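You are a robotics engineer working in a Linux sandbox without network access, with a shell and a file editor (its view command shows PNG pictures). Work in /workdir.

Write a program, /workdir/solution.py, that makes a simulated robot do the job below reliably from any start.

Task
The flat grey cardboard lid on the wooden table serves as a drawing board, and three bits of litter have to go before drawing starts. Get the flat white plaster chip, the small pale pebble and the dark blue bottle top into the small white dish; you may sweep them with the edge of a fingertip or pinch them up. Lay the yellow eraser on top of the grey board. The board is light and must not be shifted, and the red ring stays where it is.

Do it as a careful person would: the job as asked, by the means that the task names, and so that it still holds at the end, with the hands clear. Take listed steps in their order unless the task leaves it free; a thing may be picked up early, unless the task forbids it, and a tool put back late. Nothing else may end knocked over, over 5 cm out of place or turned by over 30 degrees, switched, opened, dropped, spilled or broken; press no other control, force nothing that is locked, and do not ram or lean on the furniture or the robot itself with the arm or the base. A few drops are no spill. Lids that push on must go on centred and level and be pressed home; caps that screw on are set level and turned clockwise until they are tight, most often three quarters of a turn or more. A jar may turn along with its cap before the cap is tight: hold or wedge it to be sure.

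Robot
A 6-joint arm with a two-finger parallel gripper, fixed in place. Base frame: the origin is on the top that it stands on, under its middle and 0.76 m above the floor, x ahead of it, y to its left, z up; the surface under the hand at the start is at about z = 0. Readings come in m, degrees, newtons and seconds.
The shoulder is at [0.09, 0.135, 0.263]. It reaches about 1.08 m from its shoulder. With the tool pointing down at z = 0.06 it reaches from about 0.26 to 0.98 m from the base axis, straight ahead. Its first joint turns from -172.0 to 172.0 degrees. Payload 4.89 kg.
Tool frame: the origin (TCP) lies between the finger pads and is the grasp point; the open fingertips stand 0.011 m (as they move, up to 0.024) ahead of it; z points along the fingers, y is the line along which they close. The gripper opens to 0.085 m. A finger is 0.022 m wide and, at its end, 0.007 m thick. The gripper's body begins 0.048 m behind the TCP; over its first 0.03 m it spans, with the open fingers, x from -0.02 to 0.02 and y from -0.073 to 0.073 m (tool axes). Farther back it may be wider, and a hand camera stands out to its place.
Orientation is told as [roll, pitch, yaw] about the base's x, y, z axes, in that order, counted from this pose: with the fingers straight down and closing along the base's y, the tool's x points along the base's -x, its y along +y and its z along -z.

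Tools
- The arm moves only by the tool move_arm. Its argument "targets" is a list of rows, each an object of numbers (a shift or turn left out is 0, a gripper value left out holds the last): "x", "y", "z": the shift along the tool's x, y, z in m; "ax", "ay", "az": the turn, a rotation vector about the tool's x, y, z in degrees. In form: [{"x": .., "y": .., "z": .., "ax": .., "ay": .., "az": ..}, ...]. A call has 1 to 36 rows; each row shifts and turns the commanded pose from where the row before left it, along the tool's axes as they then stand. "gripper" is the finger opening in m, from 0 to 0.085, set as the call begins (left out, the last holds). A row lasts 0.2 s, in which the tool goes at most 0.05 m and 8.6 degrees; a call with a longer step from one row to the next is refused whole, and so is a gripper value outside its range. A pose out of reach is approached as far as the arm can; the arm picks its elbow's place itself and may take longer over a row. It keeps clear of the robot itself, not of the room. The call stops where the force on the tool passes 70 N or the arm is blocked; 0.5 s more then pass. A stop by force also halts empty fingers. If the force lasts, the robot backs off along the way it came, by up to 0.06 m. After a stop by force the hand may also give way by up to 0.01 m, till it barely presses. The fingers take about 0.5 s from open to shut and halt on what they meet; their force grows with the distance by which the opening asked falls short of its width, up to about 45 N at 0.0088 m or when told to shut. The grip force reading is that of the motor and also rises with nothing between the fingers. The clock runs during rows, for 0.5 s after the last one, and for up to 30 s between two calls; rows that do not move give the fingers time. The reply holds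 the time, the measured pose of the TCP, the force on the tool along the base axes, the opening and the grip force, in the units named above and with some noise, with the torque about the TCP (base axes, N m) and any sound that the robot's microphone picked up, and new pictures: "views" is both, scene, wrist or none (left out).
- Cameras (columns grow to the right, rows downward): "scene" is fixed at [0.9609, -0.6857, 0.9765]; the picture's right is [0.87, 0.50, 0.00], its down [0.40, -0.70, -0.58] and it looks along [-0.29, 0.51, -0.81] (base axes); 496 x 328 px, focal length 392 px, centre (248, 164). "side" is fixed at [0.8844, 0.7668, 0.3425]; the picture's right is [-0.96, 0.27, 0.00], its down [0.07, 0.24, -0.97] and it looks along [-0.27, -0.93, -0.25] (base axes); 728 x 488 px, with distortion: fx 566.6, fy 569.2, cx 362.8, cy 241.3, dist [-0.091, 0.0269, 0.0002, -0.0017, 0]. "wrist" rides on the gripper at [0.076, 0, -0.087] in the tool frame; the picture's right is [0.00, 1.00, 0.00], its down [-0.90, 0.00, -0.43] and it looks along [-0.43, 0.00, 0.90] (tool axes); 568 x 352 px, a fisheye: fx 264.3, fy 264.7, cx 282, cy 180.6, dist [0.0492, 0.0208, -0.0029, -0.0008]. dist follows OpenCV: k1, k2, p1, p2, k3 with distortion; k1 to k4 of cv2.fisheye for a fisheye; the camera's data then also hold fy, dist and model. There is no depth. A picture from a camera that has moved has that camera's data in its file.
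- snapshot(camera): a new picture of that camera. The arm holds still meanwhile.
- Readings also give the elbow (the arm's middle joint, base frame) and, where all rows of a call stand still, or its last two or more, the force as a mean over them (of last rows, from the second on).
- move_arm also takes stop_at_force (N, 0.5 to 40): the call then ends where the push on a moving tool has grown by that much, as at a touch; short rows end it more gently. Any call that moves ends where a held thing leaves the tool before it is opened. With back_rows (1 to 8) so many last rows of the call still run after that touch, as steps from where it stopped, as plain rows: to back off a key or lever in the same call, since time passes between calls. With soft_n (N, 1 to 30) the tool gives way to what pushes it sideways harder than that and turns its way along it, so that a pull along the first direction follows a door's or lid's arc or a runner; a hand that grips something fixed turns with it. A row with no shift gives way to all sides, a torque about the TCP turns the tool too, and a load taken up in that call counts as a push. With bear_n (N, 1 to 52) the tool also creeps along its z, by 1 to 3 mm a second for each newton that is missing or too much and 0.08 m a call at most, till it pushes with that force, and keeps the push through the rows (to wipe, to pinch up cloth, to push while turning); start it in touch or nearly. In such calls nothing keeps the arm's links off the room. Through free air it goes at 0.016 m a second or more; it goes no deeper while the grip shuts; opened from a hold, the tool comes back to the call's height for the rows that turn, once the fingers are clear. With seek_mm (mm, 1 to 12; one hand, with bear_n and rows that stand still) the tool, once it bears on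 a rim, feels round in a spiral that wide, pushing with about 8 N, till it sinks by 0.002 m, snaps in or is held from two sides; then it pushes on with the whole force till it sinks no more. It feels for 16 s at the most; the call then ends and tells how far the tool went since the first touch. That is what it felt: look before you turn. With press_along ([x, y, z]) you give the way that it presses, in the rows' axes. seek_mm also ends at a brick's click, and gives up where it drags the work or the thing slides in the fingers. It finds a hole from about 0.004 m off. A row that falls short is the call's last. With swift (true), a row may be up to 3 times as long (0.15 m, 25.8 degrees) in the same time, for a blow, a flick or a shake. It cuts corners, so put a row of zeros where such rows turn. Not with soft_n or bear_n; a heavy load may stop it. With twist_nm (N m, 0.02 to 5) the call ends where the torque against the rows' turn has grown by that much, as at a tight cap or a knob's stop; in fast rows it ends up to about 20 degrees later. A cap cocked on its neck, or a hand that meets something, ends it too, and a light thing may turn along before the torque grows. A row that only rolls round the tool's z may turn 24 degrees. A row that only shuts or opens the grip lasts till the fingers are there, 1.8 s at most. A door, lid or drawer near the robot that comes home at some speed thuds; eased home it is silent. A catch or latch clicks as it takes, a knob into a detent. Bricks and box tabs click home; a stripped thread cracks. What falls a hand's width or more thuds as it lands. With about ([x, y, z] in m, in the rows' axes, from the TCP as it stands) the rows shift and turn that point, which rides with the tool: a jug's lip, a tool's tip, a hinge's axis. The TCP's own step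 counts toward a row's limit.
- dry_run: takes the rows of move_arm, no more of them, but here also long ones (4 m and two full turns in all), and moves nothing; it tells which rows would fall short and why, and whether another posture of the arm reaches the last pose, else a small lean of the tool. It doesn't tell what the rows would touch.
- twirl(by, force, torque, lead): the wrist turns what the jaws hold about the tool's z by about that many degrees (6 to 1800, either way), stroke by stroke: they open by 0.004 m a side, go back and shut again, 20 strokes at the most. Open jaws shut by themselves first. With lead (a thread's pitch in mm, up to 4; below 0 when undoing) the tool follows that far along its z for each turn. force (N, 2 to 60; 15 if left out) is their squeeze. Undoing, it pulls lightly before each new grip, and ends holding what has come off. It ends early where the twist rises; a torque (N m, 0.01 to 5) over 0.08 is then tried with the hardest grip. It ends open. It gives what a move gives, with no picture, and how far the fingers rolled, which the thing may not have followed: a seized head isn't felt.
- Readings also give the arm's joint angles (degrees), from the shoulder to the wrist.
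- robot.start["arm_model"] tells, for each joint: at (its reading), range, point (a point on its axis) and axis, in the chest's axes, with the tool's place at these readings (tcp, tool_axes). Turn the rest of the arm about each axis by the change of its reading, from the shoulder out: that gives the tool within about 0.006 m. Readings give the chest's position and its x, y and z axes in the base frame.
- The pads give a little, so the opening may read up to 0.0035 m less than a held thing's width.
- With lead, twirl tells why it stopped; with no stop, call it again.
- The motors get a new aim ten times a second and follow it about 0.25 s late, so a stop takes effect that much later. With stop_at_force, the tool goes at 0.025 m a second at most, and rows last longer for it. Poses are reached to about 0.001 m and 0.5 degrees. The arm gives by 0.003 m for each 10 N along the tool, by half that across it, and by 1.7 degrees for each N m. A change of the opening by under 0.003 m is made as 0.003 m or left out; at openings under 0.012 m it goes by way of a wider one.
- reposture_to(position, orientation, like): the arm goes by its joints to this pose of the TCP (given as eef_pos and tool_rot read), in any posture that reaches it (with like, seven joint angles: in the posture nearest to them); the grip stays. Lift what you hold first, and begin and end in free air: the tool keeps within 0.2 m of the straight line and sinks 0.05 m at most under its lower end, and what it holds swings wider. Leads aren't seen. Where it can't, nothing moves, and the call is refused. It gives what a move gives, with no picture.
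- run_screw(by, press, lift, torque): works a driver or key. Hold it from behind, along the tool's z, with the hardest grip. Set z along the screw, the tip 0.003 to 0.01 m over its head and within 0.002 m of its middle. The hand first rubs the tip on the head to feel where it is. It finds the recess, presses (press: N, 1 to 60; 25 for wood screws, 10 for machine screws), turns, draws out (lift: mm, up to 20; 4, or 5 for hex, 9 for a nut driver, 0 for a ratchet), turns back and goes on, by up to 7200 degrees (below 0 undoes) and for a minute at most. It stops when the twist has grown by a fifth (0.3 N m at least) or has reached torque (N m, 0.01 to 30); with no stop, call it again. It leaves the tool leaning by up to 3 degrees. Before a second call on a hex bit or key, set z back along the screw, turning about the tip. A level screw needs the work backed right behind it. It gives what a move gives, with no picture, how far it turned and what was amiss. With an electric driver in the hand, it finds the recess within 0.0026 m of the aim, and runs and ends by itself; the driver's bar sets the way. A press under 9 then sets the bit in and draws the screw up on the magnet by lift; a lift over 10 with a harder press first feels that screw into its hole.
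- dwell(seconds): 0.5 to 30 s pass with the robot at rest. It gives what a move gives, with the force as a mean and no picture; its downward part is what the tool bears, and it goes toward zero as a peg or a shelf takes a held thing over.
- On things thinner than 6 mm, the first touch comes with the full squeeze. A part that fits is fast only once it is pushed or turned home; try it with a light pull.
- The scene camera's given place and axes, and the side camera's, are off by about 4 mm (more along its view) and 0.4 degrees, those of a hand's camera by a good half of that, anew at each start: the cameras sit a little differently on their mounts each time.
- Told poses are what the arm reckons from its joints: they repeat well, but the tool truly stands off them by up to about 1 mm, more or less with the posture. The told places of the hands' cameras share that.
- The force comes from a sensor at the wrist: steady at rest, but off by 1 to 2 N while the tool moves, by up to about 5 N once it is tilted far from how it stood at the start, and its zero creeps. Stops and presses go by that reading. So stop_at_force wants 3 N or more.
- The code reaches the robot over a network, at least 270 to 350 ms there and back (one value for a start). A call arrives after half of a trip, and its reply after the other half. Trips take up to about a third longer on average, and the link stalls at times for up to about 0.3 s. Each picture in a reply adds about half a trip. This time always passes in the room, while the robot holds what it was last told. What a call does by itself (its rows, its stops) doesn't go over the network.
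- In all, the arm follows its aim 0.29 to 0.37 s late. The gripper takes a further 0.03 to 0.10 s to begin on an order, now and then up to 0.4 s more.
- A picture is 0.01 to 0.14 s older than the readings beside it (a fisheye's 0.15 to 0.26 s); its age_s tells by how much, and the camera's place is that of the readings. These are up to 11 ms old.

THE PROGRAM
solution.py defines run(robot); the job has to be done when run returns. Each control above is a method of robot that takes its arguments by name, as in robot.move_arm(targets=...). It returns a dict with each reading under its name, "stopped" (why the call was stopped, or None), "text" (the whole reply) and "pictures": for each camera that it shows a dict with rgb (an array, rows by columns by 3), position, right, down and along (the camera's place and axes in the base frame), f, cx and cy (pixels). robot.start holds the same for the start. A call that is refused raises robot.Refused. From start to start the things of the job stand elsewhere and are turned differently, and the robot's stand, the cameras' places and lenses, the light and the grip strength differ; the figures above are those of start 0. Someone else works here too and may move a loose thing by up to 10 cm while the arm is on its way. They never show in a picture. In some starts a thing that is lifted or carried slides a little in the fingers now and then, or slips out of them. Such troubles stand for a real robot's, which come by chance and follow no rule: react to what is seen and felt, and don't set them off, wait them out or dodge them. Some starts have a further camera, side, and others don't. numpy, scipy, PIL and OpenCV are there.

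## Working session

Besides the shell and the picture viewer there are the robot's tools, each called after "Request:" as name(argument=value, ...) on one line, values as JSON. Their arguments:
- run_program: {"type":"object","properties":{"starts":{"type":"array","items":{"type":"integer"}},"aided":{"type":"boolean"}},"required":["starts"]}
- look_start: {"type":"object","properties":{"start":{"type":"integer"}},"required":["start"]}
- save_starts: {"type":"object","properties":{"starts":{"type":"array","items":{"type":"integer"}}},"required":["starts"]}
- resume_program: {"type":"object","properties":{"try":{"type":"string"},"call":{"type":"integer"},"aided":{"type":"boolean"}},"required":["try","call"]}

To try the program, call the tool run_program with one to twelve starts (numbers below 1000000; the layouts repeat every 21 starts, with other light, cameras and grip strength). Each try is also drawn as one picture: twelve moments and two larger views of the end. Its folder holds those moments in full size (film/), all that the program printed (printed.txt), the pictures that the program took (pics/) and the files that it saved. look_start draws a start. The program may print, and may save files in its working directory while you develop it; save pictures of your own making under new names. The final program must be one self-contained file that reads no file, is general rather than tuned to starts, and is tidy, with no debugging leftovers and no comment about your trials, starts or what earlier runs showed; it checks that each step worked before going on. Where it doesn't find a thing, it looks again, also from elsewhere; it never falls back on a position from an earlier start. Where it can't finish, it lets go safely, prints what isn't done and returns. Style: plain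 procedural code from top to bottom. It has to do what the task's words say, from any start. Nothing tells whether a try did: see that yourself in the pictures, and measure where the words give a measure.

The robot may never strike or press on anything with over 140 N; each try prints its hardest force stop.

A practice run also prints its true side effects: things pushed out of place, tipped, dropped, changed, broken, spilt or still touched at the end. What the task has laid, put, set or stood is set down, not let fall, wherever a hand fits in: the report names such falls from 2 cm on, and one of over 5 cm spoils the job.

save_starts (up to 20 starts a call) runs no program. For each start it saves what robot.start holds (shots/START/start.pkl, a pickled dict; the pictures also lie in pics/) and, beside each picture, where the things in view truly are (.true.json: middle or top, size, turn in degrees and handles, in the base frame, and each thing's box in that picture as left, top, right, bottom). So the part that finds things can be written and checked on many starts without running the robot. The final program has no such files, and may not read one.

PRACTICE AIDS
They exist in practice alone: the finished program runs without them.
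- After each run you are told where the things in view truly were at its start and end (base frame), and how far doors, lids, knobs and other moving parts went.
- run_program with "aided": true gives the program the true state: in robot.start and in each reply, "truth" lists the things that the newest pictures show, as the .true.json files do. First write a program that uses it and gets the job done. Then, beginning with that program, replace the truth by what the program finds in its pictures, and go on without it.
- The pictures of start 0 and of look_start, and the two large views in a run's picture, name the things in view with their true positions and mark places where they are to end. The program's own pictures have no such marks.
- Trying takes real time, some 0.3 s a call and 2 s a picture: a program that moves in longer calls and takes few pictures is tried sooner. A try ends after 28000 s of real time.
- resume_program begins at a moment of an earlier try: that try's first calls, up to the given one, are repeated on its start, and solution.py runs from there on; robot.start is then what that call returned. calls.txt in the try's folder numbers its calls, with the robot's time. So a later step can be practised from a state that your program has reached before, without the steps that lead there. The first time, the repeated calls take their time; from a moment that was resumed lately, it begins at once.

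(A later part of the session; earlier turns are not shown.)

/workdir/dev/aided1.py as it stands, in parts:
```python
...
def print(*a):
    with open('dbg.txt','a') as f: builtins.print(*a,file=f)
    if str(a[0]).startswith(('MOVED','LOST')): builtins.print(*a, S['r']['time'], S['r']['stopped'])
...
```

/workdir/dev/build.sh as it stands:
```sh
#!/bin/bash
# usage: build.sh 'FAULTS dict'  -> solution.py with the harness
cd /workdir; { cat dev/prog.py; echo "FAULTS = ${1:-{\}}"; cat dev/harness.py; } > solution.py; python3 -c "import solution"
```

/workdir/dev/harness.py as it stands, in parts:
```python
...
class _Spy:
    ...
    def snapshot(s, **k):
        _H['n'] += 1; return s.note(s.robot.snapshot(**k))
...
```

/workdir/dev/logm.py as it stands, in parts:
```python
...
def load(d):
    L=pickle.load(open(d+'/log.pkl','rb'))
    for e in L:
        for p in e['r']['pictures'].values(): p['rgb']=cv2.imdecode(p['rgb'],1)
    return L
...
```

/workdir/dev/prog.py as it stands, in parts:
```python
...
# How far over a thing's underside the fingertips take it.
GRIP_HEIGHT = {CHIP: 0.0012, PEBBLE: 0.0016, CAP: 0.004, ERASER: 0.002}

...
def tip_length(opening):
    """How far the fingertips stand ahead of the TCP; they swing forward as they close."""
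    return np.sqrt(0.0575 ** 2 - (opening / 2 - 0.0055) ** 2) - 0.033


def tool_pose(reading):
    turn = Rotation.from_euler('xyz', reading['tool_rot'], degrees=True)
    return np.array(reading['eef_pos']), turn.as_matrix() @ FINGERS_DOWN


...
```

```bash
cd /workdir && cat > dev/t_depth.py <<'EOF'
import glob, pickle, numpy as np, re, sys
sys.path.insert(0,'dev')
import prog as P
rows=[]
for f in sorted(glob.glob('runs/*/log.pkl')):
    try: log=pickle.load(open(f,'rb'))
    except Exception as e: continue
    for e in log:
        r=e['r']
        if 'put_in_dish' in e['tag'] and 'plaster chip' in e['tag'] and 'truth' in r:
            t=[t for t in r['truth'] if t['name']=='plaster chip']
            if t and 0.016<r['grip_width']<0.022:
                pos,ax=P.tool_pose(r)
                d=ax.T@(np.array(t[0]['centre'])-pos)
                rows.append((f.split('/')[1], e['n'], np.round(1000*d,1), t[0].get('tilt'), r['grip_width'], r['gripper_force'], round(1000*P.tip_length(r['grip_width']),1)))
for r in rows[-90:]: print(*r)
EOF
python3 dev/t_depth.py; python3 - <<'EOF'
import json
print(open('/workdir/start0/pics/000_wrist.json').read()[:300])
import glob
f=glob.glob('/workdir/shots/0/*.true.json')+glob.glob('/workdir/shots/0/pics/*.true.json')
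print(f); print(open(f[0]).read()[:1500])
EOF
```

```text
012_start16 22 [-0.1 -1.1 22.4] 0 0.0188 18.1 24.4
012_start17 22 [-2.4  0.3 23.3] 0 0.0189 17.7 24.4
012_start18 22 [-2.7 -0.1 23.4] 0 0.0192 20.6 24.4
012_start20 22 [ 0.5  0.4 23.4] 0 0.0189 17.9 24.4
013_start21 37 [-0.4 -0.  22.8] 0 0.0189 21.6 24.4
013_start22 37 [ 2.3  0.1 23.8] 178 0.0191 18.0 24.4
013_start24 37 [ 1.   0.  23.4] 5 0.0188 20.1 24.4
013_start25 37 [ 1.1  0.1 23.9] 4 0.0191 20.4 24.4
013_start26 37 [ 2.3  0.  23.4] 0 0.0191 18.2 24.4
013_start28 259 [ 1.6  1.7 22.6] 180 0.0195 18.0 24.3
013_start30 37 [ 4.3 -0.4 23.4] 1 0.0187 24.0 24.4
014_start23 37 [ 2.3 -0.3 23.6] 180 0.0189 17.5 24.4
015_start200 22 [ 1.1 -0.2 22.9] 0 0.0192 18.1 24.4
015_start201 22 [-3.  -0.5 22.8] 0 0.0192 29.9 24.4
015_start202 22 [-2.7 -0.1 23.6] 1 0.0189 19.0 24.4
015_start203 22 [-2.4 -0.5 23.3] 0 0.0192 16.5 24.4
015_start204 22 [ 0.2  0.4 22.2] 0 0.0192 25.8 24.4
015_start205 22 [ 2.2  0.8 23.4] 0 0.0192 21.8 24.4
015_start206 22 [-1.8 -0.9 22.7] 1 0.0193 21.6 24.4
015_start207 22 [ 0.1 -1.7 23.1] 0 0.0188 18.7 24.4
015_start208 22 [-5.5  0.5 23.2] 10 0.0187 19.7 24.4
015_start209 22 [-0.2  0.2 23.2] 0 0.0192 20.4 24.4
015_start210 22 [ 1.   0.3 22.7] 0 0.0192 26.0 24.4
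015_start211 22 [ 3.6 -0.3 24.3] 0 0.0189 17.2 24.4
019_start400 38 [-0.9  0.6 23.3] 22 0.0191 18.1 24.4
019_start400 40 [-1.  -0.4 22.8] 2 0.0191 18.2 24.4
019_start401 38 [ 1.7 -0.3 23.2] 0 0.019 20.5 24.4
019_start401 40 [ 2.1 -0.1 23.3] 0 0.019 20.1 24.4
019_start401 46 [ 1.8  0.6 22.9] 1 0.019 20.1 24.4
019_start401 48 [ 2.3 -0.7 22.9] 1 0.019 20.1 24.4
019_start402 38 [ 2.8 -0.1 22.8] 20 0.0187 18.6 24.4
019_start402 40 [ 3.1 -0.3 22.8] 5 0.0187 19.3 24.4
019_start403 38 [-0.  -0.6 24.2] 23 0.0187 17.7 24.4
019_start403 40 [-0.6  0.  24.5] 5 0.0187 17.4 24.4
019_start403 46 [-0.  -0.2 23.8] 9 0.0187 16.8 24.4
019_start403 48 [-0.2 -0.7 24.2] 8 0.0187 17.4 24.4
019_start404 38 [ 1.2 -0.  23. ] 0 0.0192 18.0 24.4
019_start404 40 [ 1.3  0.  22.9] 0 0.0192 18.4 24.4
019_start404 46 [ 1.7  0.  22.8] 2 0.0188 17.4 24.4
019_start405 42 [ 5.8 -0.7 23.5] 1 0.0189 17.8 24.4
019_start405 44 [ 6.6 -0.5 23.9] 1 0.0189 18.0 24.4
019_start405 50 [ 5.9 -0.9 23.6] 1 0.0189 17.7 24.4
019_start405 52 [ 8.2 -0.2 24.2] 1 0.0189 17.3 24.4
019_start406 39 [-3.   0.2 22.9] 1 0.0189 20.5 24.4
019_start406 41 [-3.3  0.3 23.2] 0 0.0189 20.0 24.4
019_start406 47 [-2.2  0.2 22.9] 5 0.0189 19.4 24.4
019_start407 38 [-3.6  0.5 23.7] 0 0.0191 15.7 24.4
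019_start407 40 [-4.   0.5 23.9] 1 0.0191 16.0 24.4
019_start407 46 [-4.3  0.4 23.3] 0 0.0191 15.7 24.4
020_start500 38 [-3.  -0.1 23.2] 1 0.0187 17.8 24.4
020_start501 38 [-2.3 -0.5 23.1] 0 0.0188 17.2 24.4
020_start502 38 [-0.6 -1.1 20.9] 170 0.0192 21.6 24.4
020_start504 38 [ 2.2  0.5 21.8] 0 0.0191 18.3 24.4
020_start505 38 [ 1.9 -0.8 23.2] 179 0.0187 19.7 24.4
020_start507 39 [ 4.1  0.2 23. ] 5 0.0187 16.9 24.4
020_start508 38 [ 2.2  2.4 21.8] 5 0.0188 17.9 24.4
020_start509 38 [-1.1 -0.1 23. ] 180 0.0192 19.1 24.4
020_start511 38 [-2.9  0.1 22.6] 0 0.0192 19.2 24.4
021_start503 38 [-0.3  0.3 22.9] 1 0.0198 18.3 24.3
021_start505 38 [ 3.2  0.2 22.9] 2 0.0192 20.6 24.4
021_start509 38 [ 0.9  0.4 22.6] 0 0.0192 18.3 24.4
021_start512 38 [-0.   0.3 23.7] 180 0.0188 18.8 24.4
021_start513 39 [-1.9 -0.6 22.2] 180 0.0192 17.4 24.4
021_start515 38 [ 0.9  0.6 24.1] 0 0.0192 18.5 24.4
021_start516 54 [-1.8  0.8 22.8] 1 0.0187 18.1 24.4
021_start517 39 [-8.2 -0.6 22.6] 179 0.0188 19.5 24.4
021_start518 38 [-4.4 -0.7 21.8] 1 0.0192 18.0 24.4
021_start519 38 [ 5.1  0.2 22.6] 0 0.0192 17.7 24.4
021_start520 38 [ 1.7 -0.9 23.9] 180 0.0189 18.6 24.4
026_start8401 38 [ 2.4 -0.9 23.4] 1 0.0189 16.6 24.4
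026_start8402 38 [-3.4 -0.1 23.2] 180 0.0192 19.2 24.4
026_start8409 38 [ 2.3 -0.5 22.4] 0 0.0189 18.0 24.4
026_start8411 38 [ 0.1  0.2 22.4] 0 0.0189 17.3 24.4
026_start8413 38 [-1.1  0.6 23.3] 179 0.0192 22.2 24.4
026_start8416 38 [ 3.  -0.3 23.3] 0 0.0187 17.7 24.4
026_start8419 40 [-5.9  0.1 24.8] 9 0.0188 17.4 24.4
027_start8400 38 [-1.8  0.4 22. ] 0 0.0191 22.9 24.4
027_start8403 38 [ 3.5 -0.1 22.6] 5 0.0192 26.2 24.4
027_start8404 38 [ 4.4  0.2 23.6] 4 0.0192 17.3 24.4
027_start8405 38 [-0.3 -0.5 22.9] 180 0.0192 17.2 24.4
027_start8407 38 [-1.1  1.4 22.4] 0 0.0189 17.1 24.4
027_start8410 38 [-1.4 -0.8 22.3] 0 0.0193 20.4 24.4
027_start8412 38 [-0.1 -0.4 22.9] 0 0.0192 27.9 24.4
027_start8415 38 [ 2.2 -0.6 22.9] 0 0.0189 19.4 24.4
027_start8417 38 [-5.1 -0.9 22.6] 0 0.0192 18.6 24.4
029_start9013 22 [ 1.6  0.5 22.7] 4 0.0192 18.6 24.4
{"position": [0.468, 0.0287, 0.4034], "right": [-0.0005, 1.0, 0.0002], "down": [0.9041, 0.0004, 0.4275], "along": [0.4275, 0.0003, -0.9041], "f": 264.3, "cx": 282.0, "cy": 180.6, "fy": 264.7, "dist": [0.0492, 0.0208, -0.0029, -0.0008], "model": "fisheye", "age_s": 0.175}
['/workdir/shots/0/pics/000_wrist.true.json', '/workdir/shots/0/pics/000_side.true.json', '/workdir/shots/0/pics/000_scene.true.json']
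{"time_s": 0.0, "things": [{"name": "plaster chip", "centre": [0.834, 0.068, 0.031], "size": [0.019, 0.039, 0.005], "yaw": 76.0, "tilt": 0, "foot_top_z": [0.028, 0.033], "box": [295, 261, 307, 277]}, {"name": "trinket dish", "centre": [0.388, -0.142, 0.012], "size": [0.11, 0.11, 0.024], "yaw": -163.0, "tilt": 0, "foot_top_z": [0.0, 0.024], "box": [118, -33, 202, 55]}, {"name": "pebble", "centre": [0.93, 0.032, 0.032], "size": [0.016, 0.03, 0.011], "yaw": 76.0, "tilt": 19, "foot_top_z": [0.022, 0.043], "box": [280, 296, 287, 305]}, {"name": "bottle top", "centre": [0.856, -0.052, 0.034], "size": [0.028, 0.028, 0.011], "yaw": 76.0, "tilt": 0, "foot_top_z": [0.028, 0.039], "box": [233, 270, 248, 284]}, {"name": "eraser", "centre": [0.662, -0.502, 0.005], "size": [0.018, 0.035, 0.01], "yaw": 34.0, "tilt": 0, "foot_top_z": [0.0, 0.01], "box": [32, 174, 44, 189]}, {"name": "shoe box lid", "centre": [0.866, -0.013, 0.014], "size": [0.275, 0.22, 0.028], "yaw": 76.0, "tilt": 0, "foot_top_z": [0.0, 0.028], "box": [187, 212, 345, 318]}]}
```

```bash
cd /workdir && grep -l "slipped" runs/*/printed.txt | while read f; do d=$(dirname $f); if [ -f $d/dbg.txt ]; then grep -q INJECTED $d/dbg.txt && continue; fi; echo $d $(grep -c slipped $f) $(grep slipped $f | sort -u | tr '\n' ' '); done
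```

```text
runs/019_start405 3 The pebble slipped out of the fingers.
runs/022_start1009 1 The plaster chip slipped out of the fingers.
runs/024_start64004 2 The plaster chip slipped out of the fingers.
runs/028_start9013 1 The plaster chip slipped out of the fingers.
```

```bash
cd /workdir && cat > solution.py <<'EOF'
def run(robot):
    s = robot.start
    print(s['time'], s['eef_pos'], s['tool_rot'], s['wrist_force'], s['grip_width'], s['gripper_force'], s['stopped'])
    r = robot.snapshot(camera='wrist')
    print([t for t in r['truth'] if 'chip' in t['name']])
EOF
```

```text
(no output)
```

Request:
resume_program(try="028_start9013", call=17, aided=true)

```text
start 9013: the program ran to its end; ended at 41 s after 1 calls; force stops 0; side effects: shoe box lid is still touched; picture: runs/033_start9013/film.png
truly, at the start (base frame, m): plaster chip middle [0.337, -0.234, 0.031], turned 92.0 degrees; trinket dish middle [0.759, -0.572, 0.012], turned -101.0 degrees; pebble middle [0.439, -0.243, 0.032], turned 92.0 degrees; bottle top middle [0.391, -0.343, 0.034], turned 92.0 degrees; eraser middle [0.748, -0.083, 0.005], turned 84.0 degrees; shoe box lid middle [0.39, -0.303, 0.014], turned 92.0 degrees
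truly, at the end (base frame, m): plaster chip middle [0.337, -0.234, 0.03], turned 92.0 degrees; trinket dish middle [0.759, -0.572, 0.012], turned -101.0 degrees; pebble middle [0.439, -0.243, 0.032], turned 92.0 degrees; bottle top middle [0.391, -0.343, 0.033], turned 92.0 degrees; eraser middle [0.748, -0.083, 0.005], turned 84.0 degrees; shoe box lid middle [0.39, -0.303, 0.014], turned 92.0 degrees; curtain ring middle [0.698, -0.287, 0.005], turned -45.0 degrees
40.5 [0.338, -0.2345, 0.05] [0.0, 0.1, 1.6] [-0.2, 0.4, 0.6] 0.0408 0.0 stopped in row 24: the force on the tool changed by as much as was asked; the commanded pose now lies on the row's line, as far along as the tool got
[{'name': 'plaster chip', 'centre': [0.337, -0.234, 0.03], 'size': [0.019, 0.039, 0.005], 'yaw': 92.0, 'tilt': 0, 'foot_top_z': [0.028, 0.033]}]
```

Request:
resume_program(try="028_start9013", call=19, aided=true)

```text
start 9013: the program ran to its end; ended at 44 s after 1 calls; force stops 0; side effects: litter is still touched; picture: runs/034_start9013/film.png
truly, at the start (base frame, m): plaster chip middle [0.337, -0.234, 0.031], turned 92.0 degrees; trinket dish middle [0.759, -0.572, 0.012], turned -101.0 degrees; pebble middle [0.439, -0.243, 0.032], turned 92.0 degrees; bottle top middle [0.391, -0.343, 0.034], turned 92.0 degrees; eraser middle [0.748, -0.083, 0.005], turned 84.0 degrees; shoe box lid middle [0.39, -0.303, 0.014], turned 92.0 degrees
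truly, at the end (base frame, m): plaster chip middle [0.337, -0.234, 0.031], turned 91.0 degrees; trinket dish middle [0.759, -0.572, 0.012], turned -101.0 degrees; pebble middle [0.439, -0.243, 0.032], turned 92.0 degrees; bottle top middle [0.391, -0.343, 0.034], turned 92.0 degrees; eraser middle [0.748, -0.083, 0.005], turned 84.0 degrees; shoe box lid middle [0.39, -0.303, 0.014], turned 92.0 degrees; curtain ring middle [0.698, -0.287, 0.005], turned -45.0 degrees
43.1 [0.3382, -0.2338, 0.0531] [0.0, 0.1, 1.1] [-0.4, 0.0, -0.3] 0.0189 18.5 None
[{'name': 'plaster chip', 'centre': [0.337, -0.234, 0.031], 'size': [0.019, 0.039, 0.005], 'yaw': 91.0, 'tilt': 0, 'foot_top_z': [0.028, 0.033]}]
```

Request:
resume_program(try="028_start9013", call=20, aided=true)

```text
start 9013: the program ran to its end; ended at 45 s after 1 calls; force stops 0; side effects: litter is still touched; picture: runs/035_start9013/film.png
truly, at the start (base frame, m): plaster chip middle [0.337, -0.234, 0.031], turned 92.0 degrees; trinket dish middle [0.759, -0.572, 0.012], turned -101.0 degrees; pebble middle [0.439, -0.243, 0.032], turned 92.0 degrees; bottle top middle [0.391, -0.343, 0.034], turned 92.0 degrees; eraser middle [0.748, -0.083, 0.005], turned 84.0 degrees; shoe box lid middle [0.39, -0.303, 0.014], turned 92.0 degrees
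truly, at the end (base frame, m): plaster chip middle [0.337, -0.234, 0.048], turned 91.0 degrees; trinket dish middle [0.759, -0.572, 0.012], turned -101.0 degrees; pebble middle [0.439, -0.243, 0.032], turned 92.0 degrees; bottle top middle [0.391, -0.343, 0.034], turned 92.0 degrees; eraser middle [0.748, -0.083, 0.005], turned 84.0 degrees; shoe box lid middle [0.39, -0.303, 0.014], turned 92.0 degrees; curtain ring middle [0.698, -0.287, 0.005], turned -45.0 degrees
44.7 [0.3382, -0.2337, 0.0707] [0.0, 0.2, 1.1] [-0.2, 0.0, -0.5] 0.0189 18.6 None
[{'name': 'plaster chip', 'centre': [0.337, -0.234, 0.048], 'size': [0.019, 0.039, 0.005], 'yaw': 91.0, 'tilt': 0, 'foot_top_z': [0.046, 0.051]}]
```

Request:
resume_program(try="028_start9013", call=21, aided=true)

```text
start 9013: the program ran to its end; ended at 51 s after 1 calls; force stops 0; side effects: litter is still touched; picture: runs/036_start9013/film.png
truly, at the start (base frame, m): plaster chip middle [0.337, -0.234, 0.031], turned 92.0 degrees; trinket dish middle [0.759, -0.572, 0.012], turned -101.0 degrees; pebble middle [0.439, -0.243, 0.032], turned 92.0 degrees; bottle top middle [0.391, -0.343, 0.034], turned 92.0 degrees; eraser middle [0.748, -0.083, 0.005], turned 84.0 degrees; shoe box lid middle [0.39, -0.303, 0.014], turned 92.0 degrees
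truly, at the end (base frame, m): plaster chip middle [0.78, -0.588, 0.052], turned 50.0 degrees; trinket dish middle [0.759, -0.572, 0.012], turned -101.0 degrees; pebble middle [0.439, -0.243, 0.032], turned 92.0 degrees; bottle top middle [0.391, -0.343, 0.034], turned 92.0 degrees; eraser middle [0.748, -0.083, 0.005], turned 84.0 degrees; shoe box lid middle [0.39, -0.303, 0.014], turned 92.0 degrees; curtain ring middle [0.698, -0.287, 0.005], turned -45.0 degrees
50.4 [0.7796, -0.5885, 0.0736] [-0.2, -4.1, -39.2] [-0.3, 0.3, 0.4] 0.0189 18.5 None
[{'name': 'plaster chip', 'centre': [0.78, -0.588, 0.051], 'size': [0.019, 0.039, 0.005], 'yaw': 50.0, 'tilt': 4, 'foot_top_z': [0.047, 0.055]}]
```

Request:
resume_program(try="028_start9013", call=23, aided=true)

```text
start 9013: the program ran to its end; ended at 53 s after 1 calls; force stops 0; side effects: litter is still touched; picture: runs/037_start9013/film.png
truly, at the start (base frame, m): plaster chip middle [0.337, -0.234, 0.031], turned 92.0 degrees; trinket dish middle [0.759, -0.572, 0.012], turned -101.0 degrees; pebble middle [0.439, -0.243, 0.032], turned 92.0 degrees; bottle top middle [0.391, -0.343, 0.034], turned 92.0 degrees; eraser middle [0.748, -0.083, 0.005], turned 84.0 degrees; shoe box lid middle [0.39, -0.303, 0.014], turned 92.0 degrees
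truly, at the end (base frame, m): plaster chip middle [0.749, -0.58, 0.049], turned 50.0 degrees; trinket dish middle [0.759, -0.572, 0.012], turned -101.0 degrees; pebble middle [0.439, -0.243, 0.032], turned 92.0 degrees; bottle top middle [0.391, -0.343, 0.034], turned 92.0 degrees; eraser middle [0.748, -0.083, 0.005], turned 84.0 degrees; shoe box lid middle [0.39, -0.303, 0.014], turned 92.0 degrees; curtain ring middle [0.698, -0.287, 0.005], turned -45.0 degrees
52.7 [0.7499, -0.581, 0.0708] [0.2, -0.1, -39.1] [-0.3, -0.1, 0.3] 0.0189 18.5 None
[{'name': 'plaster chip', 'centre': [0.749, -0.58, 0.049], 'size': [0.019, 0.039, 0.005], 'yaw': 50.0, 'tilt': 0, 'foot_top_z': [0.046, 0.052]}]
```

```bash
cd /workdir && cp dev/prog.py solution.py
```

```text
(no output)
```

```bash
cd /workdir && sed -i 's/GRIP_HEIGHT = {CHIP: 0.0012,/GRIP_HEIGHT = {CHIP: 0.0005,/' dev/prog.py && grep -n "^GRIP_HEIGHT" dev/prog.py && dev/build.sh "{}"
```

```text
25:GRIP_HEIGHT = {CHIP: 0.0005, PEBBLE: 0.0016, CAP: 0.004, ERASER: 0.002}
```

Request:
run_program(starts=[9030,9031,9032,9033,9034,9035,9036,9037,9038,9039,9040,9041], aided=true)

```text
start 9030: the program ran to its end; ended at 207 s after 95 calls; force stops 0; side effects: none; picture: runs/038_start9030/film.png
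truly, at the start (base frame, m): plaster chip middle [0.834, 0.068, 0.031], turned 76.0 degrees; trinket dish middle [0.388, -0.142, 0.012], turned -163.0 degrees; pebble middle [0.93, 0.032, 0.032], turned 76.0 degrees; bottle top middle [0.856, -0.052, 0.034], turned 76.0 degrees; eraser middle [0.662, -0.502, 0.005], turned 34.0 degrees; shoe box lid middle [0.866, -0.013, 0.014], turned 76.0 degrees; curtain ring middle [0.488, -0.29, 0.005], turned 180.0 degrees
truly, at the end (base frame, m): plaster chip middle [0.382, -0.154, 0.011], turned 67.0 degrees; trinket dish middle [0.388, -0.142, 0.012], turned -163.0 degrees; pebble middle [0.406, -0.135, 0.012], turned 120.0 degrees; bottle top middle [0.379, -0.127, 0.014], turned 22.0 degrees; eraser middle [0.865, -0.014, 0.033], turned 89.0 degrees; shoe box lid middle [0.866, -0.013, 0.014], turned 76.0 degrees
Done: the litter is in the dish and the eraser lies on the board.
t 206.4 calls 95 cpu 10

start 9031: the program ran to its end; ended at 204 s after 95 calls; force stops 0; side effects: none; picture: runs/038_start9031/film.png
truly, at the start (base frame, m): plaster chip middle [0.508, -0.268, 0.031], turned 33.0 degrees; trinket dish middle [0.909, -0.258, 0.012], turned -115.0 degrees; pebble middle [0.553, -0.36, 0.032], turned 33.0 degrees; bottle top middle [0.442, -0.371, 0.034], turned 33.0 degrees; eraser middle [0.509, 0.117, 0.005], turned 127.0 degrees; shoe box lid middle [0.476, -0.349, 0.014], turned 33.0 degrees
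truly, at the end (base frame, m): plaster chip middle [0.904, -0.271, 0.011], turned 71.0 degrees; trinket dish middle [0.909, -0.258, 0.012], turned -115.0 degrees; pebble middle [0.925, -0.249, 0.012], turned 126.0 degrees; bottle top middle [0.897, -0.242, 0.014], turned 24.0 degrees; eraser middle [0.476, -0.35, 0.033], turned 50.0 degrees; shoe box lid middle [0.476, -0.349, 0.014], turned 33.0 degrees
Done: the litter is in the dish and the eraser lies on the board.
t 203.6 calls 95 cpu 9

start 9032: the program ran to its end; ended at 187 s after 95 calls; force stops 0; side effects: none; picture: runs/038_start9032/film.png
truly, at the start (base frame, m): plaster chip middle [0.477, -0.516, 0.031], turned 56.0 degrees; trinket dish middle [0.487, -0.229, 0.012], turned 100.0 degrees; pebble middle [0.555, -0.583, 0.032], turned 56.0 degrees; bottle top middle [0.457, -0.636, 0.034], turned 56.0 degrees; eraser middle [0.217, -0.812, 0.005], turned -40.0 degrees; shoe box lid middle [0.479, -0.603, 0.014], turned 56.0 degrees; curtain ring middle [0.26, -0.417, 0.005], turned 90.0 degrees
truly, at the end (base frame, m): plaster chip middle [0.481, -0.242, 0.011], turned 60.0 degrees; trinket dish middle [0.487, -0.23, 0.012], turned 100.0 degrees; pebble middle [0.503, -0.225, 0.012], turned 109.0 degrees; bottle top middle [0.481, -0.213, 0.014], turned 45.0 degrees; eraser middle [0.481, -0.603, 0.033], turned 35.0 degrees; shoe box lid middle [0.479, -0.603, 0.014], turned 56.0 degrees; curtain ring middle [0.26, -0.417, 0.005], turned 90.0 degrees
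Done: the litter is in the dish and the eraser lies on the board.
t 186.6 calls 95 cpu 10

start 9033: the program ran to its end; ended at 196 s after 95 calls; force stops 0; side effects: none; picture: runs/038_start9033/film.png
truly, at the start (base frame, m): plaster chip middle [0.545, -0.426, 0.031], turned 23.0 degrees; trinket dish middle [0.64, -0.696, 0.012], turned -33.0 degrees; pebble middle [0.575, -0.524, 0.032], turned 23.0 degrees; bottle top middle [0.464, -0.516, 0.034], turned 23.0 degrees; eraser middle [0.64, -0.049, 0.005], turned 134.0 degrees; shoe box lid middle [0.501, -0.5, 0.014], turned 23.0 degrees
truly, at the end (base frame, m): plaster chip middle [0.629, -0.703, 0.011], turned 40.0 degrees; trinket dish middle [0.639, -0.696, 0.012], turned -33.0 degrees; pebble middle [0.658, -0.696, 0.012], turned 89.0 degrees; bottle top middle [0.635, -0.679, 0.014], turned 1.0 degrees; eraser middle [0.502, -0.499, 0.033], turned 41.0 degrees; shoe box lid middle [0.501, -0.5, 0.014], turned 23.0 degrees; curtain ring middle [0.713, -0.302, 0.005], turned -45.0 degrees
Done: the litter is in the dish and the eraser lies on the board.
t 196.2 calls 95 cpu 10

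start 9034: the program ran to its end; ended at 204 s after 95 calls; force stops 0; side effects: none; picture: runs/038_start9034/film.png
truly, at the start (base frame, m): plaster chip middle [0.337, -0.234, 0.031], turned 92.0 degrees; trinket dish middle [0.759, -0.572, 0.012], turned -101.0 degrees; pebble middle [0.439, -0.243, 0.032], turned 92.0 degrees; bottle top middle [0.391, -0.343, 0.034], turned 92.0 degrees; eraser middle [0.748, -0.083, 0.005], turned 84.0 degrees; shoe box lid middle [0.39, -0.303, 0.014], turned 92.0 degrees; curtain ring middle [0.698, -0.288, 0.005], turned -45.0 degrees
truly, at the end (base frame, m): plaster chip middle [0.748, -0.58, 0.011], turned 48.0 degrees; trinket dish middle [0.759, -0.572, 0.012], turned -101.0 degrees; pebble middle [0.778, -0.571, 0.012], turned 100.0 degrees; bottle top middle [0.756, -0.554, 0.014], turned 67.0 degrees; eraser middle [0.388, -0.302, 0.033], turned 48.0 degrees; shoe box lid middle [0.39, -0.303, 0.014], turned 92.0 degrees; curtain ring middle [0.698, -0.288, 0.005], turned -45.0 degrees
Done: the litter is in the dish and the eraser lies on the board.
t 203.4 calls 95 cpu 10

start 9035: the program ran to its end; ended at 203 s after 95 calls; force stops 0; side effects: none; picture: runs/038_start9035/film.png
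truly, at the start (base frame, m): plaster chip middle [0.808, -0.047, 0.031], turned 74.0 degrees; trinket dish middle [0.54, 0.146, 0.012], turned 94.0 degrees; pebble middle [0.903, -0.086, 0.032], turned 74.0 degrees; bottle top middle [0.826, -0.167, 0.034], turned 74.0 degrees; eraser middle [0.513, -0.312, 0.005], turned 114.0 degrees; shoe box lid middle [0.837, -0.129, 0.014], turned 74.0 degrees; curtain ring middle [0.516, -0.149, 0.005], turned 135.0 degrees
truly, at the end (base frame, m): plaster chip middle [0.544, 0.133, 0.011], turned 106.0 degrees; trinket dish middle [0.541, 0.146, 0.012], turned 93.0 degrees; pebble middle [0.551, 0.161, 0.012], turned 154.0 degrees; bottle top middle [0.524, 0.156, 0.014], turned 60.0 degrees; eraser middle [0.834, -0.129, 0.033], turned 81.0 degrees; shoe box lid middle [0.837, -0.129, 0.014], turned 74.0 degrees; curtain ring middle [0.516, -0.149, 0.005], turned 135.0 degrees
Done: the litter is in the dish and the eraser lies on the board.
t 203.0 calls 95 cpu 10

start 9036: the program ran to its end; ended at 190 s after 95 calls; force stops 0; side effects: none; picture: runs/038_start9036/film.png
truly, at the start (base frame, m): plaster chip middle [0.436, -0.261, 0.031], turned -45.0 degrees; trinket dish middle [0.488, -0.404, 0.012], turned 136.0 degrees; pebble middle [0.356, -0.325, 0.032], turned -45.0 degrees; bottle top middle [0.322, -0.218, 0.034], turned -45.0 degrees; eraser middle [0.586, -0.025, 0.005], turned -95.0 degrees; shoe box lid middle [0.35, -0.247, 0.014], turned -45.0 degrees; curtain ring middle [0.607, -0.197, 0.005], turned -45.0 degrees
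truly, at the end (base frame, m): plaster chip middle [0.48, -0.418, 0.011], turned -135.0 degrees; trinket dish middle [0.487, -0.406, 0.012], turned 136.0 degrees; pebble middle [0.503, -0.408, 0.012], turned 100.0 degrees; bottle top middle [0.484, -0.389, 0.014], turned -78.0 degrees; eraser middle [0.347, -0.246, 0.033], turned -130.0 degrees; shoe box lid middle [0.35, -0.247, 0.014], turned -45.0 degrees; curtain ring middle [0.607, -0.197, 0.005], turned -45.0 degrees
Done: the litter is in the dish and the eraser lies on the board.
t 189.6 calls 95 cpu 10

start 9037: the program ran to its end; ended at 193 s after 95 calls; force stops 0; side effects: none; picture: runs/038_start9037/film.png
truly, at the start (base frame, m): plaster chip middle [0.562, -0.174, 0.031], turned -45.0 degrees; trinket dish middle [0.432, -0.415, 0.012], turned -77.0 degrees; pebble middle [0.482, -0.238, 0.032], turned -45.0 degrees; bottle top middle [0.448, -0.132, 0.034], turned -45.0 degrees; eraser middle [0.564, 0.035, 0.005], turned 159.0 degrees; shoe box lid middle [0.477, -0.16, 0.014], turned -45.0 degrees; curtain ring middle [0.717, -0.131, 0.005], turned -45.0 degrees
truly, at the end (base frame, m): plaster chip middle [0.423, -0.431, 0.011], turned -141.0 degrees; trinket dish middle [0.43, -0.418, 0.012], turned -78.0 degrees; pebble middle [0.445, -0.42, 0.012], turned -91.0 degrees; bottle top middle [0.431, -0.401, 0.014], turned -110.0 degrees; eraser middle [0.477, -0.162, 0.033], turned 69.0 degrees; shoe box lid middle [0.477, -0.16, 0.014], turned -45.0 degrees; curtain ring middle [0.717, -0.131, 0.005], turned -45.0 degrees
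Done: the litter is in the dish and the eraser lies on the board.
t 193.1 calls 95 cpu 10

start 9038: the program ran to its end; ended at 193 s after 95 calls; force stops 0; side effects: none; picture: runs/038_start9038/film.png
truly, at the start (base frame, m): plaster chip middle [0.312, -0.39, 0.031], turned -173.0 degrees; trinket dish middle [0.606, -0.473, 0.012], turned 155.0 degrees; pebble middle [0.311, -0.287, 0.032], turned -173.0 degrees; bottle top middle [0.415, -0.327, 0.034], turned -173.0 degrees; eraser middle [0.598, -0.242, 0.005], turned 143.0 degrees; shoe box lid middle [0.376, -0.331, 0.014], turned -173.0 degrees; curtain ring middle [0.666, -0.256, 0.005], turned -45.0 degrees
truly, at the end (base frame, m): plaster chip middle [0.601, -0.485, 0.011], turned -129.0 degrees; trinket dish middle [0.606, -0.473, 0.012], turned 155.0 degrees; pebble middle [0.621, -0.471, 0.012], turned -73.0 degrees; bottle top middle [0.602, -0.454, 0.014], turned 155.0 degrees; eraser middle [0.377, -0.331, 0.033], turned -136.0 degrees; shoe box lid middle [0.376, -0.332, 0.014], turned -173.0 degrees; curtain ring middle [0.666, -0.256, 0.005], turned -45.0 degrees
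Done: the litter is in the dish and the eraser lies on the board.
t 192.4 calls 95 cpu 10

start 9039: the program ran to its end; ended at 216 s after 95 calls; force stops 0; side effects: none; picture: runs/038_start9039/film.png
truly, at the start (base frame, m): plaster chip middle [0.544, -0.448, 0.031], turned -36.0 degrees; trinket dish middle [0.792, -0.448, 0.012], turned 168.0 degrees; pebble middle [0.475, -0.524, 0.032], turned -36.0 degrees; bottle top middle [0.425, -0.425, 0.034], turned -36.0 degrees; eraser middle [0.712, -0.182, 0.005], turned 56.0 degrees; shoe box lid middle [0.457, -0.448, 0.014], turned -36.0 degrees
truly, at the end (base frame, m): plaster chip middle [0.784, -0.46, 0.011], turned 59.0 degrees; trinket dish middle [0.792, -0.448, 0.012], turned 168.0 degrees; pebble middle [0.808, -0.448, 0.012], turned 112.0 degrees; bottle top middle [0.785, -0.431, 0.014], turned -52.0 degrees; eraser middle [0.455, -0.447, 0.033], turned 42.0 degrees; shoe box lid middle [0.457, -0.448, 0.014], turned -36.0 degrees
Done: the litter is in the dish and the eraser lies on the board.
t 215.5 calls 95 cpu 10

start 9040: the program ran to its end; ended at 208 s after 95 calls; force stops 0; side effects: none; picture: runs/038_start9040/film.png
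truly, at the start (base frame, m): plaster chip middle [0.812, -0.131, 0.031], turned -144.0 degrees; trinket dish middle [0.568, 0.244, 0.012], turned 160.0 degrees; pebble middle [0.761, -0.042, 0.032], turned -144.0 degrees; bottle top middle [0.872, -0.025, 0.034], turned -144.0 degrees; eraser middle [0.39, -0.286, 0.005], turned -151.0 degrees; shoe box lid middle [0.839, -0.049, 0.014], turned -144.0 degrees; curtain ring middle [0.46, -0.035, 0.005], turned 135.0 degrees
truly, at the end (base frame, m): plaster chip middle [0.579, 0.235, 0.011], turned -66.0 degrees; trinket dish middle [0.568, 0.244, 0.012], turned 160.0 degrees; pebble middle [0.57, 0.257, 0.012], turned -11.0 degrees; bottle top middle [0.548, 0.245, 0.014], turned -141.0 degrees; eraser middle [0.838, -0.05, 0.033], turned -94.0 degrees; shoe box lid middle [0.84, -0.049, 0.014], turned -144.0 degrees; curtain ring middle [0.46, -0.035, 0.005], turned 135.0 degrees
Done: the litter is in the dish and the eraser lies on the board.
t 207.4 calls 95 cpu 9

start 9041: the program ran to its end; ended at 198 s after 95 calls; force stops 0; side effects: none; picture: runs/038_start9041/film.png
truly, at the start (base frame, m): plaster chip middle [0.417, -0.059, 0.031], turned 168.0 degrees; trinket dish middle [0.773, 0.008, 0.012], turned -138.0 degrees; pebble middle [0.449, 0.038, 0.032], turned 168.0 degrees; bottle top middle [0.535, -0.032, 0.034], turned 168.0 degrees; eraser middle [0.499, 0.339, 0.005], turned 57.0 degrees; shoe box lid middle [0.496, -0.024, 0.014], turned 168.0 degrees
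truly, at the end (base frame, m): plaster chip middle [0.773, -0.007, 0.011], turned 90.0 degrees; trinket dish middle [0.773, 0.007, 0.012], turned -138.0 degrees; pebble middle [0.784, 0.019, 0.012], turned 139.0 degrees; bottle top middle [0.758, 0.018, 0.014], turned 142.0 degrees; eraser middle [0.492, -0.023, 0.033], turned 87.0 degrees; shoe box lid middle [0.496, -0.024, 0.014], turned 168.0 degrees; curtain ring middle [0.476, 0.29, 0.005], turned 0.0 degrees
Done: the litter is in the dish and the eraser lies on the board.
t 198.0 calls 95 cpu 10
```

```bash
cd /workdir && cp dev/prog.py solution.py && python3 dev/t_depth.py | tail -13; for d in runs/038_*; do echo $d; grep -m1 -A12 "pick_up  <plaster" $d/dbg.txt | grep -E "#(17|18|19|20) +\." | cut -c1-130; done
```

```text
029_start9013 22 [ 1.6  0.5 22.7] 4 0.0192 18.6 24.4
038_start9030 22 [ 0.2  0.8 21.7] 1 0.0192 19.9 24.4
038_start9031 22 [ 1.  -0.5 22.5] 1 0.0191 17.2 24.4
038_start9032 22 [ 1.6 -0.4 21.2] 0 0.0189 18.9 24.4
038_start9033 22 [ 1.   0.  22.1] 5 0.0191 18.0 24.4
038_start9034 22 [ 4.1 -0.3 22. ] 5 0.0188 18.4 24.4
038_start9035 22 [ 2.5  0.2 22.2] 0 0.0192 19.0 24.4
038_start9036 22 [-3.7 -0.3 22.1] 0 0.019 25.4 24.4
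038_start9037 22 [-3.2  0.3 21.5] 0 0.0187 21.6 24.4
038_start9038 22 [-3.1 -0.4 22.2] 0 0.0192 17.5 24.4
038_start9039 22 [ 2.2  1.4 21.8] 0 0.0191 20.6 24.4
038_start9040 22 [-7.1 -0.1 23.5] 2 0.0189 20.9 24.4
038_start9041 22 [ 1.9  0.6 21.9] 1 0.0192 20.6 24.4
runs/038_start9030
  36.6 #17        . 29 {'stop_at_force': '3'} [0.8338, 0.0676, 0.0505] [0.0, -0.3, -15.5] F [-0.3, -0.7, 1.0] w 0.0414 0.1 stopped
  37.8 #18      . 1  [0.8342, 0.0665, 0.0524] [0.1, 0.2, -15.5] F [-0.3, -0.4, -0.4] w 0.0414 0.0  
  39.4 #19      . 1 {'gripper': '0.014'} [0.8343, 0.0664, 0.0525] [0.1, 0.2, -15.5] F [0.1, -0.4, 0.0] w 0.0192 19.0  
  41.0 #20      . 3  [0.8342, 0.0663, 0.0716] [0.1, 0.2, -15.5] F [0.0, -0.4, -0.6] w 0.0192 19.8  
runs/038_start9031
  39.1 #17        . 30 {'stop_at_force': '3'} [0.5069, -0.2695, 0.0504] [0.1, 0.3, -59.4] F [0.4, -0.4, 0.7] w 0.0416 0.0 stopped 
  40.3 #18      . 1  [0.5069, -0.2694, 0.0526] [0.0, -0.2, -59.4] F [0.1, 0.3, 0.2] w 0.0416 0.1  
  41.6 #19      . 1 {'gripper': '0.014'} [0.5069, -0.2694, 0.0527] [0.0, -0.2, -59.4] F [0.2, 0.2, 0.3] w 0.0191 17.0  
  43.1 #20      . 3  [0.5066, -0.2698, 0.0712] [0.0, -0.1, -59.4] F [-0.1, -0.3, -0.4] w 0.0191 17.0  
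runs/038_start9032
  36.0 #17        . 30 {'stop_at_force': '3'} [0.479, -0.5168, 0.0503] [-0.1, 0.3, -37.5] F [0.7, 0.6, 0.2] w 0.0411 0.1 stopped i
  37.1 #18      . 1  [0.479, -0.5168, 0.0522] [-0.1, 0.3, -37.0] F [0.8, 0.7, -0.3] w 0.0411 0.0  
  38.4 #19      . 1 {'gripper': '0.014'} [0.4791, -0.5167, 0.0521] [-0.1, -0.2, -37.0] F [0.6, 0.2, -0.5] w 0.0189 19.2  
  39.9 #20      . 3  [0.4793, -0.5167, 0.072] [0.3, 0.2, -36.9] F [0.8, 0.5, -0.7] w 0.0189 19.2  
runs/038_start9033
  38.7 #17        . 30 {'stop_at_force': '3'} [0.5449, -0.4269, 0.0504] [0.0, 0.0, -67.5] F [-0.5, -0.2, 0.8] w 0.0416 0.3 stopped
  39.9 #18      . 1  [0.545, -0.4269, 0.0522] [0.1, 0.0, -67.5] F [-0.3, -0.1, -0.6] w 0.0416 0.1  
  41.9 #19      . 1 {'gripper': '0.014'} [0.545, -0.427, 0.0524] [0.1, 0.0, -67.5] F [-0.3, 0.1, -0.2] w 0.0191 17.5  
  43.5 #20      . 3  [0.5447, -0.4267, 0.0719] [0.1, 0.0, -67.5] F [-0.4, 0.3, -0.8] w 0.0191 17.9  
runs/038_start9034
  38.5 #17        . 29 {'stop_at_force': '3'} [0.3386, -0.2358, 0.0501] [0.0, 0.0, 1.1] F [-0.9, 0.1, 1.2] w 0.0417 0.1 stopped in
  39.8 #18      . 1  [0.34, -0.2362, 0.0524] [0.0, -0.1, 1.1] F [-0.9, 0.3, 0.5] w 0.0417 0.0  
  41.3 #19      . 1 {'gripper': '0.014'} [0.34, -0.2362, 0.0525] [0.0, -0.1, 1.6] F [-0.9, 0.5, 0.2] w 0.0188 19.0  
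  42.9 #20      . 3  [0.3399, -0.2359, 0.0713] [0.3, 0.1, 1.6] F [-0.5, 0.3, -0.6] w 0.0188 18.1  
runs/038_start9035
  38.5 #17        . 30 {'stop_at_force': '3'} [0.8108, -0.0482, 0.0506] [0.2, 0.1, -18.8] F [0.1, -0.4, 1.2] w 0.0408 0.4 stopped 
  39.8 #18      . 1  [0.8107, -0.0482, 0.0523] [0.2, 0.1, -18.3] F [0.1, 0.1, 0.4] w 0.0408 0.1  
  41.5 #19      . 1 {'gripper': '0.014'} [0.8108, -0.0482, 0.0525] [0.2, 0.1, -18.3] F [0.0, -0.2, 0.2] w 0.0192 19.7  
  43.1 #20      . 3  [0.8105, -0.0476, 0.0718] [-0.2, -0.1, -18.3] F [0.0, -0.1, -0.4] w 0.0192 18.7  
runs/038_start9036
  35.6 #17        . 29 {'stop_at_force': '3'} [0.4334, -0.2642, 0.0502] [0.0, 0.1, 43.0] F [-0.2, -0.7, 0.5] w 0.0415 0.4 stopped 
  36.7 #18      . 1  [0.4334, -0.2642, 0.0522] [-0.1, 0.1, 43.0] F [-0.4, 0.1, -0.5] w 0.0415 0.0  
  38.0 #19      . 1 {'gripper': '0.014'} [0.4334, -0.2633, 0.0523] [-0.1, 0.1, 43.0] F [-0.1, -0.4, -0.8] w 0.019 24.9  
  39.5 #20      . 3  [0.4329, -0.2635, 0.072] [-0.1, 0.1, 43.0] F [0.7, -0.1, -0.8] w 0.019 25.2  
runs/038_start9037
  35.9 #17        . 30 {'stop_at_force': '3'} [0.5611, -0.1781, 0.0504] [0.0, 0.0, 43.8] F [-0.2, -0.4, 1.2] w 0.0411 0.0 stopped 
  37.0 #18      . 1  [0.5607, -0.1772, 0.0526] [0.0, 0.0, 44.3] F [-1.3, 0.3, 0.6] w 0.0411 0.0  
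  38.9 #19      . 1 {'gripper': '0.014'} [0.5607, -0.1772, 0.0524] [0.0, 0.0, 44.3] F [-1.3, 0.3, 0.6] w 0.0187 22.1  
  40.5 #20      . 3  [0.561, -0.1773, 0.0716] [0.1, 0.0, 44.3] F [0.2, 0.1, -0.4] w 0.0187 21.6  
runs/038_start9038
  35.7 #17        . 30 {'stop_at_force': '3'} [0.312, -0.3877, 0.0505] [0.3, -0.1, -84.3] F [0.3, -0.6, 1.2] w 0.0413 0.5 stopped 
  36.9 #18      . 1  [0.3125, -0.3866, 0.0524] [-0.1, 0.1, -84.9] F [-0.3, 0.1, -0.1] w 0.0413 0.0  
  38.3 #19      . 1 {'gripper': '0.014'} [0.3125, -0.3866, 0.0525] [-0.1, 0.1, -84.9] F [-0.2, -0.1, 0.2] w 0.0192 17.5  
  39.9 #20      . 3  [0.3124, -0.3867, 0.0716] [-0.1, 0.1, -84.9] F [0.1, 0.0, -0.2] w 0.0192 17.4  
runs/038_start9039
  41.2 #17        . 29 {'stop_at_force': '3'} [0.5416, -0.4502, 0.0498] [0.0, -0.3, -128.0] F [-0.3, 0.3, -0.5] w 0.0409 0.1 stopp
  42.5 #18      . 1  [0.5414, -0.4503, 0.0517] [0.0, 0.1, -127.7] F [0.3, -0.3, -0.8] w 0.0409 0.0  
  44.4 #19      . 1 {'gripper': '0.014'} [0.5417, -0.4504, 0.0525] [0.0, 0.1, -127.7] F [0.3, 0.7, -1.1] w 0.0191 21.0  
  46.1 #20      . 3  [0.5416, -0.4505, 0.0708] [0.0, 0.1, -127.7] F [-0.1, 0.7, -0.8] w 0.0191 20.9  
runs/038_start9040
  40.7 #17        . 30 {'stop_at_force': '3'} [0.8102, -0.1285, 0.0507] [0.2, 0.0, -54.9] F [-0.1, 0.2, 0.9] w 0.0406 0.4 stopped 
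  42.0 #18      . 1  [0.8102, -0.1286, 0.0529] [0.3, 0.0, -54.9] F [0.5, 0.6, -0.4] w 0.0406 0.1  
  44.0 #19      . 1 {'gripper': '0.014'} [0.811, -0.1292, 0.0531] [0.3, 0.0, -54.9] F [0.0, 1.5, -0.1] w 0.0189 20.7  
  45.7 #20      . 3  [0.8106, -0.1288, 0.0714] [-0.2, -0.1, -54.9] F [-0.5, 0.3, -0.6] w 0.0189 21.1  
runs/038_start9041
  37.2 #17        . 30 {'stop_at_force': '3'} [0.4182, -0.0579, 0.0504] [0.0, -0.1, 76.8] F [-0.4, 0.0, 1.0] w 0.0417 0.3 stopped 
  38.4 #18      . 1  [0.4175, -0.0574, 0.0525] [0.1, 0.4, 77.3] F [0.0, -0.4, -0.1] w 0.0417 0.1  
  40.1 #19      . 1 {'gripper': '0.014'} [0.4176, -0.0573, 0.0524] [0.1, 0.4, 77.3] F [0.2, -0.2, 0.1] w 0.0192 21.2  
  41.7 #20      . 3  [0.4175, -0.0573, 0.0715] [0.0, -0.1, 77.3] F [-0.7, 0.1, -0.4] w 0.0192 20.7  
```

```bash
cd /workdir && python3 - <<'EOF'
import pickle,glob
for f in sorted(glob.glob('runs/038_*/log.pkl')):
    log=pickle.load(open(f,'rb')); last=None; out=[]
    for e in log:
        t=e['T'].get('trinket dish')
        if t and t['centre']!=last: out.append((e['n'],t['centre'][:2])); last=t['centre']
    print(f.split('/')[1],out)
EOF
grep -m1 -A10 "set_down" runs/038_start9037/dbg.txt | cut -c1-200;  grep -m1 -A10 "set_down" runs/038_start9036/dbg.txt | cut -c1-200; grep -m1 -B6 "set_down" runs/038_start9037/dbg.txt | cut -c1-200
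```

```text
038_start9030 [(0, [0.388, -0.142])]
038_start9031 [(0, [0.909, -0.258])]
038_start9032 [(0, [0.487, -0.229]), (30, [0.487, -0.23])]
038_start9033 [(0, [0.64, -0.696]), (30, [0.639, -0.696])]
038_start9034 [(0, [0.759, -0.572])]
038_start9035 [(0, [0.54, 0.146]), (50, [0.541, 0.146])]
038_start9036 [(0, [0.488, -0.404]), (30, [0.487, -0.406])]
038_start9037 [(0, [0.432, -0.415]), (30, [0.43, -0.418])]
038_start9038 [(0, [0.606, -0.473])]
038_start9039 [(0, [0.792, -0.448])]
038_start9040 [(0, [0.568, 0.244])]
038_start9041 [(0, [0.773, 0.008]), (30, [0.773, 0.007])]
  44.2 #22      set_down  [ 0.4222 -0.4265] -48.3281 0.008
  44.2 #23        TRUTH plaster chip [0.451, -0.441, 0.05] -> [0.425, -0.428, 0.05] tilt 0
  46.3 #23        . 2  [0.4226, -0.4259, 0.0717] [0.2, 0.1, -48.2] F [-0.5, -0.3, 0.5] w 0.0187 22.0  
  48.2 #24          . 5 {'stop_at_force': '3'} [0.4221, -0.427, 0.0498] [0.1, -0.3, -48.7] F [-0.7, 0.2, 1.6] w 0.0187 21.0  
  53.1 #25          . 29 {'stop_at_force': '3'} [0.4224, -0.4279, 0.0322] [0.2, 0.2, -48.7] F [0.0, -0.3, 1.1] w 0.0187 22.0 stopped in row 20: the force on the tool changed by as much  
  53.1 #25        feel_down -> True
  53.1 #25        release 
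  54.2 #26          . 1  [0.4219, -0.4268, 0.034] [-0.3, -0.2, -48.2] F [-0.3, -0.6, 0.7] w 0.0187 21.2  
  55.5 #27          . 1 {'gripper': '0.0237'} [0.4226, -0.4278, 0.0342] [-0.3, -0.3, -48.3] F [-0.1, -0.4, 0.6] w 0.0235 0.0  
  57.6 #28          . 6  [0.4222, -0.4276, 0.0797] [-0.3, 0.2, -48.3] F [-1.2, 0.1, -0.4] w 0.0235 0.1  
  57.6 #28    look_into_dish  [plaster chip]
  42.9 #22      set_down  [ 0.4784 -0.4147] -43.4807 0.008
  42.9 #23        TRUTH plaster chip [0.514, -0.432, 0.047] -> [0.481, -0.417, 0.05] tilt 0
  45.0 #23        . 2  [0.4788, -0.415, 0.0718] [-0.1, 0.1, -43.8] F [-0.4, 0.7, -0.3] w 0.019 25.7  
  46.9 #24          . 5 {'stop_at_force': '3'} [0.478, -0.4145, 0.0502] [0.2, -0.1, -43.3] F [-0.2, -0.5, -0.7] w 0.0187 24.2  
  51.9 #25          . 29 {'stop_at_force': '3'} [0.4781, -0.4146, 0.0323] [-0.2, 0.2, -43.3] F [-1.0, -0.3, 0.2] w 0.0187 24.7 stopped in row 21: the force on the tool changed by as much  
  51.9 #25        feel_down -> True
  51.9 #25        release 
  53.0 #26          . 1  [0.4784, -0.4146, 0.0344] [0.2, -0.1, -43.8] F [-0.4, -0.8, -0.4] w 0.0187 23.9  
  54.3 #27          . 1 {'gripper': '0.0237'} [0.4783, -0.4146, 0.0343] [0.2, -0.1, -43.8] F [-0.3, -0.8, -0.6] w 0.0235 0.1  
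  56.4 #28          . 6  [0.478, -0.414, 0.0794] [-0.5, -0.2, -43.8] F [0.3, 0.4, -0.5] w 0.0235 0.1  
  56.4 #28    look_into_dish  [plaster chip]
  40.5 #21        TRUTH plaster chip [0.563, -0.175, 0.05] -> [0.451, -0.441, 0.05] tilt 0
  44.2 #21        . 14  [0.4488, -0.4388, 0.0715] [-0.3, 0.2, -48.3] F [0.5, 0.1, 0.9] w 0.0187 21.6  
  44.2 #22        sightings -> [<dish [ 0.432 -0.418] a0 g0.0 110x110 s0.923 err [-0.  -2.9] -13deg>]
  44.2 #22      close_in -> <dish [ 0.432 -0.418] a0 g0.0 110x110 s0.923 err [-0.  -2.9] -13deg>
  44.2 #22        dish_contents -> []
  44.2 #22      spot_in_dish -> [[ 0.4222 -0.4265] -48.3281]
  44.2 #22      set_down  [ 0.4222 -0.4265] -48.3281 0.008
```

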